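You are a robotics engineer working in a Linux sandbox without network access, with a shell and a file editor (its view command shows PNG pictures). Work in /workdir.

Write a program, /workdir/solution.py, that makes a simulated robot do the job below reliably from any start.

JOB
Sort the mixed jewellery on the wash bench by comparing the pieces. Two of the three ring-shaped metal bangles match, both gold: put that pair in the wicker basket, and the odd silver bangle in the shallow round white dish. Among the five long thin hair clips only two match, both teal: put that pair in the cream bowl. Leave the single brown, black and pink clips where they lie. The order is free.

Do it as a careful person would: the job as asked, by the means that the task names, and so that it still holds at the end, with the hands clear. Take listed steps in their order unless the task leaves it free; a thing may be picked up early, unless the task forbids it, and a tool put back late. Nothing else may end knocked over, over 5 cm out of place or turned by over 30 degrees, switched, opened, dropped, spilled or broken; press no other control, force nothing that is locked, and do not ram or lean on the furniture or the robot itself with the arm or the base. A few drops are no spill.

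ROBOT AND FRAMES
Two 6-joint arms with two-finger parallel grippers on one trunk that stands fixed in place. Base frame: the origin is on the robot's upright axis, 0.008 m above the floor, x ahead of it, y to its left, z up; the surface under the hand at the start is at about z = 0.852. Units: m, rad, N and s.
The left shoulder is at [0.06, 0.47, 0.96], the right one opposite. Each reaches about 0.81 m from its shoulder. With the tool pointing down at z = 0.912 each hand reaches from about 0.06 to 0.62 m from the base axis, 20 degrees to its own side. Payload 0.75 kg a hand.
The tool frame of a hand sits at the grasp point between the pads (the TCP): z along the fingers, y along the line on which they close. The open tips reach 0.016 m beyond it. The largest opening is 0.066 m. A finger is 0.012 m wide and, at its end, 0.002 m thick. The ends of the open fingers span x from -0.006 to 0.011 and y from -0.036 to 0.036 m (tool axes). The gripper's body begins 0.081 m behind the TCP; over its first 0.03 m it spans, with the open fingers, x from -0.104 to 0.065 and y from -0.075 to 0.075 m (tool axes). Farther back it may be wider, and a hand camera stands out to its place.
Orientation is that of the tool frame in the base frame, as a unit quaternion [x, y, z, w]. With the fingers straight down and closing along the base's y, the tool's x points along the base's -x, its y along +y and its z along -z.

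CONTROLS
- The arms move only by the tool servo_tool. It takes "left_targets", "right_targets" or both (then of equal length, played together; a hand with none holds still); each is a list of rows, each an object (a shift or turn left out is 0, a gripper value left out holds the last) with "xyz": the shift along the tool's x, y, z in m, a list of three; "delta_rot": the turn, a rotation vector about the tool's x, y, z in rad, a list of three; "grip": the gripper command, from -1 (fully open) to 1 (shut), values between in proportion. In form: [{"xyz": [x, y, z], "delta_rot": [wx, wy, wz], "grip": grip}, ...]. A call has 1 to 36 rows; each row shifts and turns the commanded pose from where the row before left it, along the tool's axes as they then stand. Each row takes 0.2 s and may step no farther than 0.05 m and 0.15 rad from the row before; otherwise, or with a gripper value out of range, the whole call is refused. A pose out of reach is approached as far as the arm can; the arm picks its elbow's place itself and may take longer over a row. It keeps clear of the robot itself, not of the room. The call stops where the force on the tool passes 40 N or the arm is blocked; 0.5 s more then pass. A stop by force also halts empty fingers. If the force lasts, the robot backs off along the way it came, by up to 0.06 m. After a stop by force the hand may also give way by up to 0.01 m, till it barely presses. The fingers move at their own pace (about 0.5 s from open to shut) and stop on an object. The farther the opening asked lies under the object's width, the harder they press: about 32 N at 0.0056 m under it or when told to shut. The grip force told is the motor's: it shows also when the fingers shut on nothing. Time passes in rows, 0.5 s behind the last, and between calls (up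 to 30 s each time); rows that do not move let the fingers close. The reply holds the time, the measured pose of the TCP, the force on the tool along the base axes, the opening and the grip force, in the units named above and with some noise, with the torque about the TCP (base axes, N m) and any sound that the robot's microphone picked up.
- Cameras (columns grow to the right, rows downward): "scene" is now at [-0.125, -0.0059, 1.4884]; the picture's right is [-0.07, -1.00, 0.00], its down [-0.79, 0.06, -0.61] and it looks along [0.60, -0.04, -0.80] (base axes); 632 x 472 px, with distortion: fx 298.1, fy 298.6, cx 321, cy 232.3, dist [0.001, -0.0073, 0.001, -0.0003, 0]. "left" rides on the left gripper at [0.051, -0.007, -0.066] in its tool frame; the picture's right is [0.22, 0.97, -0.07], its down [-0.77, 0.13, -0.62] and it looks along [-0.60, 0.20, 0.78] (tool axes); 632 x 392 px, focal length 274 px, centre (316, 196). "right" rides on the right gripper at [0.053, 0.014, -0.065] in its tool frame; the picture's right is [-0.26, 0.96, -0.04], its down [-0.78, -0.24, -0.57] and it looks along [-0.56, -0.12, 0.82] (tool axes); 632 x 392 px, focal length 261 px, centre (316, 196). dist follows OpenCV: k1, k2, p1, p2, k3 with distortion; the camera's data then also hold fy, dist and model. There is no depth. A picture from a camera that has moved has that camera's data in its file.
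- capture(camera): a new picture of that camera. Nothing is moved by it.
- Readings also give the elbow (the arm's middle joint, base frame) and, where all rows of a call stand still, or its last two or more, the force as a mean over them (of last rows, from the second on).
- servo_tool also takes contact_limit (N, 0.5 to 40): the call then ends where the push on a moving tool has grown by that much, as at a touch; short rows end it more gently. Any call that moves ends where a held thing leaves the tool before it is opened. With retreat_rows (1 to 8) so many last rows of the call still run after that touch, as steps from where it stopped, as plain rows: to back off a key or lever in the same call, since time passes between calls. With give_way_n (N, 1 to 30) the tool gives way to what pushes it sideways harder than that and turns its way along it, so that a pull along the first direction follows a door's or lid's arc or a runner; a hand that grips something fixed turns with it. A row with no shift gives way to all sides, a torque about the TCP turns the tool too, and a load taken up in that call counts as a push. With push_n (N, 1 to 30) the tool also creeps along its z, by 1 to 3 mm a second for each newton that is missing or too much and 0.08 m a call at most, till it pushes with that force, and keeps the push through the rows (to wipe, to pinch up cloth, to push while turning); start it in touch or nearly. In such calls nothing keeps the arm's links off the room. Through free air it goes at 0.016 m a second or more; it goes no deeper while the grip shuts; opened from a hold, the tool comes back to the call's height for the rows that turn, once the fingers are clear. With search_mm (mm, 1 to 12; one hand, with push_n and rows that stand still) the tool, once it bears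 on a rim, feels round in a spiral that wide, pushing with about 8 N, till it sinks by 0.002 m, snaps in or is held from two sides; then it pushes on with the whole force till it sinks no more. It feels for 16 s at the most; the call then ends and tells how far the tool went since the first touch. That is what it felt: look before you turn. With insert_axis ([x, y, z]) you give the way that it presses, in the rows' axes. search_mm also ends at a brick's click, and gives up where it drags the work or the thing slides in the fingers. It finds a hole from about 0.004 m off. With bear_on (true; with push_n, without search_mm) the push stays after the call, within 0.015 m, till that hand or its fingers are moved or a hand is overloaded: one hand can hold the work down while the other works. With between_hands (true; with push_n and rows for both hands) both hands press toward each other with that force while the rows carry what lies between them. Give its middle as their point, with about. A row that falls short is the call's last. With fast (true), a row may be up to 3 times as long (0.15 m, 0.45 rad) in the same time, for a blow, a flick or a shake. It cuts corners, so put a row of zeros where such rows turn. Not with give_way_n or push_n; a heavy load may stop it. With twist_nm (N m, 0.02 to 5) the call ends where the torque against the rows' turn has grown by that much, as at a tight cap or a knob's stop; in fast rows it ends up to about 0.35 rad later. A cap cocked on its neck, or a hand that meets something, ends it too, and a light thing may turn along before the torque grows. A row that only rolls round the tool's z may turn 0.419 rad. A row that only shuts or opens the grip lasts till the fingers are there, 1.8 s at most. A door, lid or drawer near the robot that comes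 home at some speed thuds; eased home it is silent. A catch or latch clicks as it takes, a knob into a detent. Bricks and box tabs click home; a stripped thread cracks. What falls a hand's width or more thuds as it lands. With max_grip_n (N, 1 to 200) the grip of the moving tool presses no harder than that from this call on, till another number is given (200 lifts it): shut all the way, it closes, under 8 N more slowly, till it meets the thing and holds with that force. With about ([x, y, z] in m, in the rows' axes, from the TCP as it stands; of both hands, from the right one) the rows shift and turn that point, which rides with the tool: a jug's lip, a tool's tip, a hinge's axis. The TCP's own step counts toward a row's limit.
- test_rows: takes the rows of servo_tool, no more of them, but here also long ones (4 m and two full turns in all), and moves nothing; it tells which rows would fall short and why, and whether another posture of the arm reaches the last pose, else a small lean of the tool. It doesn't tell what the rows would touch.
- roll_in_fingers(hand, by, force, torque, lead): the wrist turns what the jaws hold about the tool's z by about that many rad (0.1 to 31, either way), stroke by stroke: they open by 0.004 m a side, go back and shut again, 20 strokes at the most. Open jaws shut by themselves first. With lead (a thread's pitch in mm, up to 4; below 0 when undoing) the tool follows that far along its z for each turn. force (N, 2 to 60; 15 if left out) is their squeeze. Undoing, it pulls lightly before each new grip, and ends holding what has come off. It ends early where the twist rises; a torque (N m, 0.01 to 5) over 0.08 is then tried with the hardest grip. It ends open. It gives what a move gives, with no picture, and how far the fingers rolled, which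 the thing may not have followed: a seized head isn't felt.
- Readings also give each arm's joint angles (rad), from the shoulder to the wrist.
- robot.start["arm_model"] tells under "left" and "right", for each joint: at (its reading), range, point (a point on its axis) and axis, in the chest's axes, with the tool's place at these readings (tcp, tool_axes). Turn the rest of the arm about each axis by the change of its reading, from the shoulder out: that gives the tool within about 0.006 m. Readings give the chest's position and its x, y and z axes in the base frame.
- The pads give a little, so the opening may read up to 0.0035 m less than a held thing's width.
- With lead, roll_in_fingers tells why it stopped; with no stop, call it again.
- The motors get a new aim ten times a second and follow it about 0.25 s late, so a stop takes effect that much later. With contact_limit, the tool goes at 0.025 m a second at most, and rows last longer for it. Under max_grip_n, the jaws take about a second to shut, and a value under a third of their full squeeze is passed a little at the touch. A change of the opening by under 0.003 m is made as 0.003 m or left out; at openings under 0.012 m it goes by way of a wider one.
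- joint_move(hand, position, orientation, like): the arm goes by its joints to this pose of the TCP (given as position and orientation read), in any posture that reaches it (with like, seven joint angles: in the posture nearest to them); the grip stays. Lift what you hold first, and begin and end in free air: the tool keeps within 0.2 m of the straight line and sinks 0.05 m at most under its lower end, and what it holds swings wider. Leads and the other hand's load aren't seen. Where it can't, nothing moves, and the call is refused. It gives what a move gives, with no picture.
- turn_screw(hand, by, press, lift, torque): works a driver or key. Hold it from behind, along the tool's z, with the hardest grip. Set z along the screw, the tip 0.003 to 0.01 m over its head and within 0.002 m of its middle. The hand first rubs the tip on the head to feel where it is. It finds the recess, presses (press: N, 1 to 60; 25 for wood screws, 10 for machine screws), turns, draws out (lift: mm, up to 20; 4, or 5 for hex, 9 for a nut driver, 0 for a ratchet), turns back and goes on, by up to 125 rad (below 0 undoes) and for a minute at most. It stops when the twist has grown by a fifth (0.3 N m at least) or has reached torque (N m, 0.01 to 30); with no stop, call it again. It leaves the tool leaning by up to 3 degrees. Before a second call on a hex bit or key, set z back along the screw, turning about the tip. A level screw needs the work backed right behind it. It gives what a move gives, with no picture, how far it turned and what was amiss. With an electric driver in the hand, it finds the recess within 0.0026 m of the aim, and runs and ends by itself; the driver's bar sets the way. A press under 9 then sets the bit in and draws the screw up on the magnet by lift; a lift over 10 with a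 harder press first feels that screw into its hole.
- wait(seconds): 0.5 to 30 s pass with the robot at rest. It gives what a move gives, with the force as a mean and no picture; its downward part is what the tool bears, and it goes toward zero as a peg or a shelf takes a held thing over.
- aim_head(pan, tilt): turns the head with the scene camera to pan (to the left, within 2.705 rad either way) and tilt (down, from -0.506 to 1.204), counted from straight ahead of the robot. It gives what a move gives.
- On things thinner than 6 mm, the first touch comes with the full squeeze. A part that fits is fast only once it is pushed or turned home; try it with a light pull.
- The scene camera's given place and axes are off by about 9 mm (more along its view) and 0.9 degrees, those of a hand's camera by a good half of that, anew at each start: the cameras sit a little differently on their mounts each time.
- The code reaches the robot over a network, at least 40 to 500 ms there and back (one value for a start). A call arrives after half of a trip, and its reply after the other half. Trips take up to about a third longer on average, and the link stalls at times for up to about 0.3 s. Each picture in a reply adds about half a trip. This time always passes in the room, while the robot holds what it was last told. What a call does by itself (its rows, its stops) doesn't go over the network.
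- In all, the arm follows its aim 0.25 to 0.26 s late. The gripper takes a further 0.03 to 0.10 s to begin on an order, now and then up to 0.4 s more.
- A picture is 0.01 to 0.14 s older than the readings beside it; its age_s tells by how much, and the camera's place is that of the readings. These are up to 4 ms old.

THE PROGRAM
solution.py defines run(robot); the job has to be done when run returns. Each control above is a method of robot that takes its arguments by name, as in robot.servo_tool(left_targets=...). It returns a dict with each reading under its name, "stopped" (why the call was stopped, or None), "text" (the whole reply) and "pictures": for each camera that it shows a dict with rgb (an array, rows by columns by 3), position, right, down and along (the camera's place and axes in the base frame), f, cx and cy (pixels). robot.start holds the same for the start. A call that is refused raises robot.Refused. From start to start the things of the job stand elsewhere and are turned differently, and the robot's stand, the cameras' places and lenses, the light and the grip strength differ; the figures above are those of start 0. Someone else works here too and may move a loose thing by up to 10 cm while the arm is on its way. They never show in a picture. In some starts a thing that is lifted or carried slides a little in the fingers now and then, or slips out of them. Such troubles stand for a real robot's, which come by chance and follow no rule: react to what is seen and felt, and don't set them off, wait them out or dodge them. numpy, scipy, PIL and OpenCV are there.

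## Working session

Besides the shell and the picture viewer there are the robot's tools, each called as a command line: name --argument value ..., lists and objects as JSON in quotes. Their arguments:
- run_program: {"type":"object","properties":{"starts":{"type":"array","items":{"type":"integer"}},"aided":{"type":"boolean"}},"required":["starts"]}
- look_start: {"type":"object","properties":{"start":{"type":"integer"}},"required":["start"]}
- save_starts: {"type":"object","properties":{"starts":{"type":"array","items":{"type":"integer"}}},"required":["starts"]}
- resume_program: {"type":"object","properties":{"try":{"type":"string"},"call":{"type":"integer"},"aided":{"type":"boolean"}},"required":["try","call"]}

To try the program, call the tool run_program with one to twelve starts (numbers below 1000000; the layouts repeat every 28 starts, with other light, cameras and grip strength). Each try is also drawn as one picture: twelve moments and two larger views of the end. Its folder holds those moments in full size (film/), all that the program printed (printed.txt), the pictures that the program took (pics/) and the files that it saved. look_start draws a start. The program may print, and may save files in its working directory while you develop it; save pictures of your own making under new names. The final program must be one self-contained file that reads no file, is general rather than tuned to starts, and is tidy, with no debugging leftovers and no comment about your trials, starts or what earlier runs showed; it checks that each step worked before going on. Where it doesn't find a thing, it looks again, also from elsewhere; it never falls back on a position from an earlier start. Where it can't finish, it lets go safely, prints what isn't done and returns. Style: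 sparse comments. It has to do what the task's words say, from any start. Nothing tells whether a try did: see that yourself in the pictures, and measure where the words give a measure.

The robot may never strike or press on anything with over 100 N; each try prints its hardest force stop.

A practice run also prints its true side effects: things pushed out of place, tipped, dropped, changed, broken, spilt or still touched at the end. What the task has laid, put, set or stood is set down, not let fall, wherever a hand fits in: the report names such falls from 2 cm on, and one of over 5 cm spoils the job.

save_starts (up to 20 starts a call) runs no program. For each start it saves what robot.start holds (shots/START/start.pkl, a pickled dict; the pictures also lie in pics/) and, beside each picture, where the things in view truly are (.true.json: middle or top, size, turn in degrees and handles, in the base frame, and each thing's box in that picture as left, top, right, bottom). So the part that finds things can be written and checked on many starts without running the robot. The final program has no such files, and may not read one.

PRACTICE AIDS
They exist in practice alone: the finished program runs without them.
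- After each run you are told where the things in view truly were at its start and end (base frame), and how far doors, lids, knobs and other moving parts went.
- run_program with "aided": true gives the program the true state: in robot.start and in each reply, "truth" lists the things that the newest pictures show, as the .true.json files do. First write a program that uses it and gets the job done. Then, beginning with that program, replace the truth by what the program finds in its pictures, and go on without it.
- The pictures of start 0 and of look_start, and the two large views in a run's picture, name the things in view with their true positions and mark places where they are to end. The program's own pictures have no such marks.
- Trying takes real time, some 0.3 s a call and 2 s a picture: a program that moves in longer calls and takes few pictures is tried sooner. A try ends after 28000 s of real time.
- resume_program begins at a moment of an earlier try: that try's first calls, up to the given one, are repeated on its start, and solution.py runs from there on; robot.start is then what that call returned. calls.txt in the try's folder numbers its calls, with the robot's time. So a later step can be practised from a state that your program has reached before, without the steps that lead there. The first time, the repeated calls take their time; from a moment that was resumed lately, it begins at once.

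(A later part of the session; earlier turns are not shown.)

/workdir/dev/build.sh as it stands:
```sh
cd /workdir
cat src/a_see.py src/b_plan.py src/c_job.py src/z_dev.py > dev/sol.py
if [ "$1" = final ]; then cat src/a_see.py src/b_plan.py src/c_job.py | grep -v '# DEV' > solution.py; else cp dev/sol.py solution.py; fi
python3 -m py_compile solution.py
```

```bash
cd /workdir && sed -n 360,670p src/a_see.py; cat src/z_dev.py; cat dev/brief.py
```

```text
def centre_clip(clip, points, value):
    """Lays a clip's axis on the middle line of its teal strip."""
    axes = turn(2, clip.yaw)
    local = (points - clip.pos) @ axes
    strip = np.abs(local[..., 1]) < 0.015
    slices = []
    for along in np.arange(-0.042, 0.043, 0.006):
        cut = strip & (np.abs(local[..., 0] - along) < 0.003)
        if cut.any() and np.abs(value[cut]).mean() > 0.85 and 0.2 < (value[cut] > 0).mean() < 0.8:
            slices.append((along, local[..., 1][cut & (value > 0)].mean()))
    if len(slices) >= 5:
        along, across = np.array(slices).T
        slope = np.median([(across[j] - across[i]) / (along[j] - along[i])
                           for i, j in itertools.combinations(range(len(along)), 2)])
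        clip.pos = clip.pos + axes[:, 1] * np.median(across - slope * along)
        clip.yaw += np.arctan(slope)


def rim_contrast(view, places, radii, gap):
    """How clearly circles part a pale inside from a darker outside."""
    out = circle(40)
    pale = np.dstack([view.blue, view.seen])
    inner, outer, deep = (view.at(pale, places[:, None] + out * radius[:, None, None])
                          for radius in (radii - gap, radii + gap, radii * 0.75))
    seen = inner[..., 1] * outer[..., 1] > 0.98
    inside = np.where(deep[..., 1] > 0.99, np.minimum(inner[..., 0], deep[..., 0] + 0.4), inner[..., 0])
    return (np.tanh((inside - outer[..., 0]) / 0.35) * seen).mean(1) / np.maximum(0.15 + 0.85 * seen.mean(1), 0.45)


def find_rims(view, area, kind, count):
    """Pale round vessels of about the size of the given kind that stand at the places of a grid."""
    step, lift, radius = area[1, 0, 0] - area[0, 0, 0], UP * RIM_HEIGHT[kind], RIM_RADIUS[kind]
    coarse = np.array([rim_contrast(view, row + lift, np.full(len(row), radius), 0.011) for row in area])
    found = []
    for index in peaks(coarse, 0.25, int(0.04 / step), count):
        fit = np.r_[area[index][:2], radius]
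        for gap in (0.007, max(0.002, 1.5 * view.pixel_size(area[index]))):
            fit, score = climb(lambda f: rim_contrast(view, f * [1, 1, 0] + lift, f[:, 2], gap), fit, (0.002, 0.0007))
        vessel = Thing(kind, fit * [1, 1, 0], scale=(fit[2] - view.pixel_size(area[index])) / radius, score=score)
        points = vessel.pos + lift + np.vstack([circle(24) * fit[2] * part for part in (0.3, 0.6, 0.8)])
        points = points[view.sees(points)]
        if 0.74 < vessel.scale < 1.16 and score > 0.45 and len(points):
            vessel.tint = float(np.median(view.at(view.cool, points)))
            found.append(vessel)
    return sorted(found, key=lambda vessel: -vessel.score)


def rim_shift(view, vessel):
    """How far from its expected place a close picture shows a vessel's rim, and how clearly."""
    out = circle(72)
    radius, top = RIM_RADIUS[vessel.kind] * vessel.scale, vessel.pos + UP * RIM_HEIGHT[vessel.kind] * vessel.scale

    def match(field, shifts, gap):
        edge = edge_match(view, field, top + shifts[:, None] + out * radius, np.cross(UP, out))
        pale = rim_contrast(view, top + shifts, np.full(len(shifts), radius), gap)
        return 0.6 * edge + 0.4 * pale - ((shifts / [0.06, 0.06, 0.04]) ** 2).sum(1)

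    coarse, fine = view.edges(0.0012 / view.pixel_size(top), 0.02), view.edges(1.5, 0.04)
    ticks = np.arange(-8, 9) * 0.002
    starts = lattice(ticks, ticks, ticks[4:13:2])
    return climb(lambda shifts: match(fine, shifts, 0.002), starts[match(coarse, starts, 0.003).argmax()], (0.001, 0.0005))


def is_changed(before, now, thing):
    """Whether two scene pictures clearly differ where a thing was, shadows aside."""
    shown = before.cover([outline(thing)], 3)
    both = shown & (cv2.erode(now.seen * before.seen, disc(2)) > 0)
    if both.sum() < 0.3 * shown.sum():
        return None
    old, new = ((view.log - blur(view.log, 2.5))[both].ravel() for view in (before, now))
    dev("ncc", thing.kind, np.corrcoef(old, new)[0, 1], both.sum() / shown.sum())  # DEV
    return bool(np.corrcoef(old, new)[0, 1] < 0.45)


class Wood:
    """Where a scene picture shows bare bench top, and how its colours depart from that wood."""

    def __init__(self, view):
        grey = view.log.mean(-1)
        rough = blur(np.abs(grey - blur(grey, 1.0)), 1.5)
        cool, green = blur(view.cool, 0.8), blur(view.green, 1.0)
        rows, columns = np.indices(grey.shape) / 300.0
        terms = np.dstack([1 + 0 * grey, grey, rows, columns, columns ** 2])
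        points = lattice(np.arange(0.28, 0.54, 0.008), np.arange(-0.65, 0.65, 0.008), [0.0])
        picked = tuple(view.project(points[view.sees(points)]).astype(int).T[::-1])
        self.rough = np.log(rough / np.quantile(rough[picked], 0.3) + 1e-3)
        plain = (self.rough[picked] < 0.4) & (np.abs(cool[picked] - np.median(cool[picked])) < 0.25)
        usual = plain
        for _ in range(3):
            self.cool, self.green = (image - terms @ np.linalg.lstsq(terms[picked][usual], image[picked][usual], rcond=None)[0]
                                     for image in (cool, green))
            self.bare = (np.abs(self.cool) < 0.12) & (np.abs(self.green) < 0.11)
            usual = plain & self.bare[picked]
        self.bare &= self.rough < 1.5
        smooth = view.at(self.bare & (self.rough < 0.7), GRID) > 0.5
        labels, _ = ndimage.label(cv2.morphologyEx(smooth.astype(np.uint8), cv2.MORPH_OPEN, disc(0.03 / CELL)))
        wide = np.isin(labels, 1 + np.flatnonzero(np.bincount(labels[60:].ravel())[1:] * CELL ** 2 > 0.01))
        self.top = np.zeros(wide.shape, np.uint8)
        if wide.any():
            cv2.fillConvexPoly(self.top, cv2.convexHull(np.argwhere(wide)[:, ::-1].astype(np.int32)), 1)
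        self.top = np.maximum.accumulate(cv2.dilate(self.top, disc(0.012 / CELL)), 0) > 0


def cell_of(points):
    index = np.round((points[..., :2] - GRID_CORNER) / CELL).astype(int)
    return np.clip(index[..., 0], 0, GRID.shape[0] - 1), np.clip(index[..., 1], 0, GRID.shape[1] - 1)


def basket_match(view, wood, fits):
    """How well baskets (x, y, yaw, scale) match the border of a rough, straw-coloured shape."""
    ticks = np.linspace(-0.75, 0.75, 16)
    rim = np.vstack([lattice(ticks, [-1, 1], [0]), lattice([-1, 1], ticks, [0])])
    axes, place, scale = turn(2, -fits[:, 2]), fits[:, None, :3] * [1, 1, 0], fits[:, 3, None, None]
    outward = np.trunc(rim) @ axes
    top = place + scale * ((rim * [*BASKET_HALF, 0]) @ axes + UP * RIM_HEIGHT["basket"])
    wall_shows = ((view.pos - top) * outward).sum(-1, keepdims=True) > 0.15 * view.pos[2]
    border = np.where(wall_shows, top * [1, 1, 0] - 0.004 * outward, top)
    cues = np.dstack([wood.green - 0.5 * wood.cool, np.minimum(wood.rough, 1.6), view.seen])
    inner, edge, outer, beyond = (view.at(cues, border + outward * by) for by in (-0.003, 0.002, 0.006, 0.016))
    seen = inner[..., 2] * beyond[..., 2] > 0.98
    match = 0.6 * np.tanh((inner - outer)[..., 0] / 0.15) + 0.4 * np.tanh((edge - beyond)[..., 1] / 0.8)
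    return (match * seen).mean(1) / np.maximum(seen.mean(1), 0.25) - 3 * (fits[:, 3] - 1) ** 2


def find_basket(view, wood):
    """The basket in a scene picture: a rough, warm-coloured box on the smooth wood."""
    wicker = np.clip(np.minimum((wood.rough - 0.9) / 0.3, (0.08 - blur(wood.cool, 1.5)) / 0.06), -1, 1)
    middle = np.array([0.42, 0.0, RIM_HEIGHT["basket"] / 2])
    value = view.at(wicker * view.seen, patch(middle, 0.55, 0.005))
    unit, ticks = np.array([1, 1, 10, 8]), np.arange(-4, 5) * 0.007
    baskets = []
    for angles in np.radians(np.arange(-45, 135, 5)).reshape(2, -1):
        filled, offset, yaw = best_box(value, 0.005, BASKET_HALF + [0.028, 0.012], 0.025, angles)
        starts = np.r_[(middle + offset)[:2], yaw, 1] + lattice(ticks, ticks, ticks[1:-1], ticks[3:6]) * unit
        fit, score = climb(lambda fits: basket_match(view, wood, fits),
                           starts[basket_match(view, wood, starts).argmax()], (0.003 * unit, 0.001 * unit))
        if filled > 0.35:
            baskets.append(Thing("basket", fit[:3] * [1, 1, 0], fit[2], fit[3], score))
    return max(baskets, key=lambda basket: basket.score, default=None)


def clutter_heights(view, wood, known):
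    """A cautious height map of all else: thin shapes lie flat, broad ones may stand as tall as they look."""
    other = ~wood.bare & ~view.cover([outline(thing) for thing in known], 3)
    heights = 0.018 * cv2.morphologyEx((view.at(other, GRID + UP * 0.006) > 0.5).astype(np.uint8), cv2.MORPH_OPEN, disc(1))
    solid = (other & (wood.cool > 0.1)).astype(np.uint8)
    solid = cv2.morphologyEx(solid, cv2.MORPH_OPEN, disc(0.011 / view.pixel_size(np.array([0.55, 0, 0]))))
    # The foot of a thing takes on the colour of the wood.
    footed, solid = (cv2.dilate(solid, np.ones((rows, 3), np.uint8), anchor=(1, rows - 1)) for rows in (5, 1))
    standing = np.ones(heights.shape, bool)
    for level in np.arange(0.0, 0.161, 0.008):
        standing &= view.at(footed if level < 0.03 else solid, GRID + UP * level) > 0.5
        heights[standing] = np.maximum(heights[standing], level)
    return heights * cv2.erode(wood.top.astype(np.uint8), disc(0.015 / CELL))


class Bench:
    """What is known to lie where."""

    def __init__(self):
        self.vessels = {}
        self.loose = []
        self.stored = []
        self.clutter = np.zeros(GRID.shape[:2])
        self.top = np.zeros(GRID.shape[:2], bool)

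    def read(self, view):
        wood = Wood(view)
        self.top = wood.top
        for kind, vessel in dict(self.round_vessels(view), basket=find_basket(view, wood)).items():
            if vessel:
                self.move_vessel(vessel)
        rings = [ring for ring in find_rings(view, GRID[20:215]) if ring.score > 0.6 and is_hollow(view, ring)]
        clips = [clip for clip in find_clips(view, GRID[20:215, 35:-35]) if clip.score > 0.42]
        pieces = list(filter(self.carries, rings + clips))
        self.clutter = clutter_heights(view, wood, pieces + list(self.vessels.values()))
        covered = view.cover([outline(vessel) for vessel in self.vessels.values()], 0)
        self.loose = [piece for piece in self.loose if piece.close]
        self.add([piece for piece in pieces if view.at(covered, piece.pos + UP * 0.01) < 0.5])

    def inspect(self, view, spot):
        """Notes the pieces that a hand camera shows around a place."""
        area, bowl = patch(spot, 0.13, CELL), self.vessels.get("bowl")
        pieces = [ring for ring in find_rings(view, area, 0.015) if ring.score > 0.62]
        if bowl:
            if apart(spot, bowl.pos) < 0.02:
                count = min(round(teal_cover(view, bowl) + 0.15), WANTED["teal"]) - self.count("teal")
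                self.stored += [Thing("teal", bowl.pos + UP * 0.02) for _ in range(count)]
            view.hide([outline(bowl)], 0)
        for clip in find_clips(view, area):
            rest = max((CLIP_REST[kind] for kind, vessel in self.vessels.items() if inset(vessel, clip.pos) > 0), default=0)
            clip.pos = clip.pos + (view.pos - clip.pos) * rest / view.pos[2]
            if clip.score > 0.45:
                pieces.append(clip)
        dev("inspect", spot, *pieces, bowl and self.count("teal"))  # DEV
        self.add([replace(piece, close=True) for piece in pieces if self.carries(piece)])

    def add(self, pieces):
        known = self.loose + self.stored
        for piece in sorted(pieces, key=lambda piece: not nearest(known, piece.pos, 0.035)):
            alike = ["teal"] if piece.kind == "teal" else ["gold", "silver"]
            # A bangle mirrors the vessel that it lies in, so there the count tells more than its tint.
            housed = next((kind for kind in alike if self.is_home(replace(piece, kind=kind))), None)
            same = (nearest([other for other in known if other.kind in alike], piece.pos, 0.035)
                    or nearest([other for other in known if other.kind == housed and other in self.stored], piece.pos, 0.3))
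            if same:
                known.remove(same)
            elif not housed:
                self.loose.append(piece)
            elif self.missing(housed):
                self.stored.append(replace(piece, kind=housed))
            else:
                self.loose += [replace(piece, kind=kind) for kind in alike if self.missing(kind)]
        self.compare_bangles()

    def round_vessels(self, view):
        found = {}
        for kind in set(RIM_RADIUS) & set(self.vessels):
            rims = find_rims(view, patch(self.vessels[kind].pos, 0.11, 0.006), kind, 3)
            found.update({kind: rim for rim in rims[:1] if rim.score > 0.7 and apart(rim.pos, self.vessels[kind].pos) < 0.11})
        if set(RIM_RADIUS) <= set(self.vessels):
            return found
        rims = [rim for rim in find_rims(view, GRID[20:225:2, ::2], "bowl", 10) if rim.score > 0.7 and self.carries(rim)]
        pair = rims[:1] + [rim for rim in rims if apart(rim.pos, rims[0].pos) > 0.07][:1]
        if len(pair) < 2:
            return {}
        # The bowl is the wider and the creamier of the two.
        dish, bowl = sorted(pair, key=lambda rim: rim.scale - 2 * rim.tint)
        return {"bowl": bowl, **{"dish": rim for rim in find_rims(view, patch(dish.pos, 0.06, 0.006), "dish", 1)}}

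    def move_vessel(self, vessel):
        for piece in self.stored:
            if HOME_OF[piece.kind] == vessel.kind:
                piece.pos = piece.pos + vessel.pos - self.vessels[vessel.kind].pos
        self.vessels[vessel.kind] = vessel

    def carries(self, thing):
        """Whether a thing is on the bench top and, for a clip, in front of the brushes and tubes along its back."""
        row, column = cell_of(thing.pos)
        return 0 < CELL * self.top[:row + 1, column].sum() < (0.36 if thing.kind == "teal" else 0.48)

    def compare_bangles(self):
        """Of the bangles still to sort, the least yellow is the silver one."""
        rings = [piece for piece in self.loose if piece.kind != "teal"]
        if len(rings) == self.missing("gold") + self.missing("silver"):
            for rank, ring in enumerate(sorted(rings, key=lambda ring: ring.tint)):
                ring.kind = "gold" if rank < self.missing("gold") else "silver"

    def count(self, kind):
        return sum(piece.kind == kind for piece in self.stored)

    def missing(self, kind):
        return max(0, WANTED[kind] - self.count(kind))

    def is_home(self, piece):
        home = self.vessels.get(HOME_OF[piece.kind])
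        return bool(home and inset(home, piece.pos) > 0.025)

    def free_places(self, heights):
        """Bare places on the bench, the roomiest and most central first."""
        room = CELL * ndimage.distance_transform_edt(self.top & (heights < 0.002))
        merit = np.minimum(room, 0.07) - 0.08 * apart(GRID, np.array([0.42, 0.0, 0.0]))
        return [Thing("bench", GRID[index]) for index in peaks(merit * (room > 0.045), 0.0, 15, 8)]

    def heights(self, without=None):
        heights = self.clutter.copy()
        for kind, vessel in self.vessels.items():
            depth = inset(vessel, GRID)
            wall = {"basket": (0.012, 0.015), "bowl": (0.002, 0.024), "dish": (0.002, 0.017)}[kind]
            heights[depth > -0.001] = np.interp(depth, wall, (RIM_HEIGHT[kind] * vessel.scale, FLOOR))[depth > -0.001]
        for piece in self.loose + self.stored:
            if piece is not without:
                on = on_clip(piece, GRID, 0.001) if piece.kind == "teal" else np.abs(apart(GRID, piece.pos) - RING_MID) < 0.003
                heights[on] = np.maximum(heights[on], piece.pos[2] + RING_HEIGHT)
        return heights


class Frame:
    """The bench frame's origin as the arms read it, which varies a little from place to place."""

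    def __init__(self, camera):
        self.camera = camera - UP * NOMINAL_BENCH_Z
        self.origin = UP * NOMINAL_BENCH_Z
        self.expected = self.origin.copy()
        self.fixes = []

    def sensitivity(self, place):
        """How a place seems to shift with typical errors of the scene camera's position and angles."""
        ray = place - self.camera
        errors = np.hstack([np.diag([0.010, 0.010, 0.016]), 0.014 * np.cross(np.eye(3), ray).T])
        return ((np.eye(3) - np.outer(ray, UP) / ray[2]) @ errors)[:2]

    def fix(self, place):
        self.fixes.append((self.sensitivity(place), self.origin.copy()))

    def centre_on(self, place):
        if self.fixes:
            rows, origins = (np.vstack(column) for column in zip(*self.fixes))
            errors = np.linalg.solve(rows.T @ rows + 0.004 ** 2 * np.eye(6), rows.T @ origins[:, :2].ravel())
            self.expected = np.r_[self.sensitivity(place) @ errors, np.median(origins[:, 2])]
        self.origin[:] = self.expected

    def line_up(self, piece, seen):
        """Brings a piece to where a hand camera sees it: the frame shifts as far as is plausible, the piece the rest."""
        offset = self.origin + seen.pos - piece.pos - self.expected
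        limit = (0.004 if piece.close else 0.012) if self.fixes else 0.055
        self.origin[:] = self.expected + np.clip(offset, -limit, limit)
        piece.pos = piece.pos + offset - np.clip(offset, -limit, limit)
        piece.yaw += wrap(seen.yaw - piece.yaw, np.pi)
        dev("line_up", offset, self.origin)  # DEV


import pickle as _pickle, time as _time
np.set_printoptions(precision=4, suppress=True, linewidth=220)
_LOG, _MOVES, _STATE = [], [], {"t": 0, "out": None}


def _fmt(x):
    if isinstance(x, Thing):
        return "<%s %.3f,%.3f,%.3f y%d k%.2f s%.2f t%.2f>" % (x.kind, *x.pos, np.degrees(x.yaw), x.scale, x.score, x.tint)
    return "%.4g" % x if isinstance(x, (float, np.floating)) else str(x)


def dev(*args):
    line = "%6.1f " % _STATE["t"] + " ".join(_fmt(a) for a in args)
    if _STATE["out"]:
        _STATE["out"].write(line + "\n"); _STATE["out"].flush()
    elif _STATE.get("echo"):
        print(line)


class _Spy:
    def __init__(self, robot):
        self.robot, self.start, self.Refused, self.last, self.n = robot, robot.start, robot.Refused, robot.start, 0

    def aim_head(self, **kw):
        return self.robot.aim_head(**kw)

    def servo_tool(self, **kw):
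        r = self.last = self.robot.servo_tool(**kw)
        _STATE["t"] = r["t"]
        h = "left" if "left_targets" in kw else "right"
        arm = _STATE["sorter"].arms[h == "right"]
        _MOVES.append((r["t"], h, r[h + "_position"], r[h + "_orientation"], r[h + "_opening"], bool(arm.hold),
                       [t for t in r.get("truth") or [] if t["name"] in ("bangle", "hair clip") and "centre" in t]))
        R = Rotation.from_quat(r[h + "_orientation"]).as_matrix()
        dev("    .", h[0], len(kw[h + "_targets"]), r[h + "_position"] + R @ TIP, "lag", np.round((r[h + "_position"] - arm.aim[0]) * 1000, 1),
            "F", r[h + "_wrist_force"], r[h + "_opening"], "elb", r[h + "_joint angles"][3], r["stopped"] or "")
        return r

    def capture(self, camera):
        r = self.robot.capture(camera=camera)
        s = _STATE["sorter"]
        arm = s.arms[camera == "right"]
        _LOG.append(dict(cam=camera, t=_STATE["t"], truth=r.get("truth"), pic={k: v for k, v in r["pictures"][camera].items() if k != "rgb"},
                         origin=s.frame.origin.copy(), shift=arm.camera_shift, campos=arm.camera_pos, axes=arm.axes, opening=arm.opening,
                         hold=arm.hold and dict(arm.hold.__dict__), parked=[a.parked for a in s.arms],
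                         vessels={k: dict(v.__dict__) for k, v in s.bench.vessels.items()}))
        near = [t for t in r.get("truth") or [] if t["name"] in ("bangle", "hair clip", "salts bowl", "spare soap dish") and "centre" in t
                and camera != "scene" and np.linalg.norm((t["centre"] - arm.tcp)[:2]) < 0.11]
        dev("  pic", len(_LOG) - 1, camera, *["{%s %.3f,%.3f,%.3f y%d t%d}" % (t["name"][-4:], *(np.r_[t["centre"][:2], t["foot_top_z"][0]] - s.frame.origin), t["yaw"], t["tilt"]) for t in near])
        return r


_run, _init = run, Sorter.__init__


def _spy_init(self, robot):
    _STATE["sorter"] = self
    _init(self, robot)


Sorter.__init__ = _spy_init


def run(robot):
    _STATE["out"] = open("dev.txt", "w")
    try:
        _run(_Spy(robot))
    finally:
        _pickle.dump(_LOG, open("log.pkl", "wb"))
        _pickle.dump(_MOVES, open("moves.pkl", "wb"))
import sys,re,glob
for a in sys.argv[1:]:
  r,s=(a.split(':')+['*'])[:2]
  for d in sorted(glob.glob('runs/%03d_start%s'%(int(r),s))):
    out='== '+d
    for l in open(d+'/dev.txt'):
        w=l.split()
        if len(w)<2: continue
        n=lambda:[float(x) for x in re.findall(r'(?<![a-z])-?\d+\.?\d*(?:e-\d+)?',l[8:])]
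        mm=lambda v:','.join('%d'%round(1000*x) for x in v)
        k=w[1]
        if k=='grasp': out+='\n%d %s %s %s p%s r%s c%s%s'%(float(w[0]),w[2][1:],w[3][:-6],w[-6][0],w[-5],w[-4],w[-2][:4],' BENCH'*(w[-1]=='bench'))
        elif k=='spot': m=re.search(r' s0?(\S+)',l[12:]); out+=' '+(m.group(1) if m else 'NONE')
        elif k=='touch': out+=' T'+mm(n())
        elif k=='shut': out+=' shut'+mm(n())
        elif k=='release': out+=' rel%.1f'%n()[0]
        elif k=='rim': out+=' rim%s(%.2f)'%(mm(n()[:3]),n()[3])
        elif k=='set': out+=' set%s%s'%('' if w[2]=='True' else 'NO',mm(n()[:3]))
        elif k=='cover': out+=' cov%.1f'%n()[0]
        elif k=='LOST': out+=' LOST'
        elif k=='inspect': out+=' I%d'%l.count('<')
        elif k=='ncc' and float(w[3])<.7: out+=' ncc%s%.2f'%(w[2],float(w[3]))
        elif 'stopped' in l or 'refused' in l: out+=' STOP@%s'%w[0]
    print(out)
```

```bash
cd /workdir && sh dev/build.sh && cp -r src src_v12 && ls runs | tail -3
```

```text
017_start11
017_start13
017_start17
```

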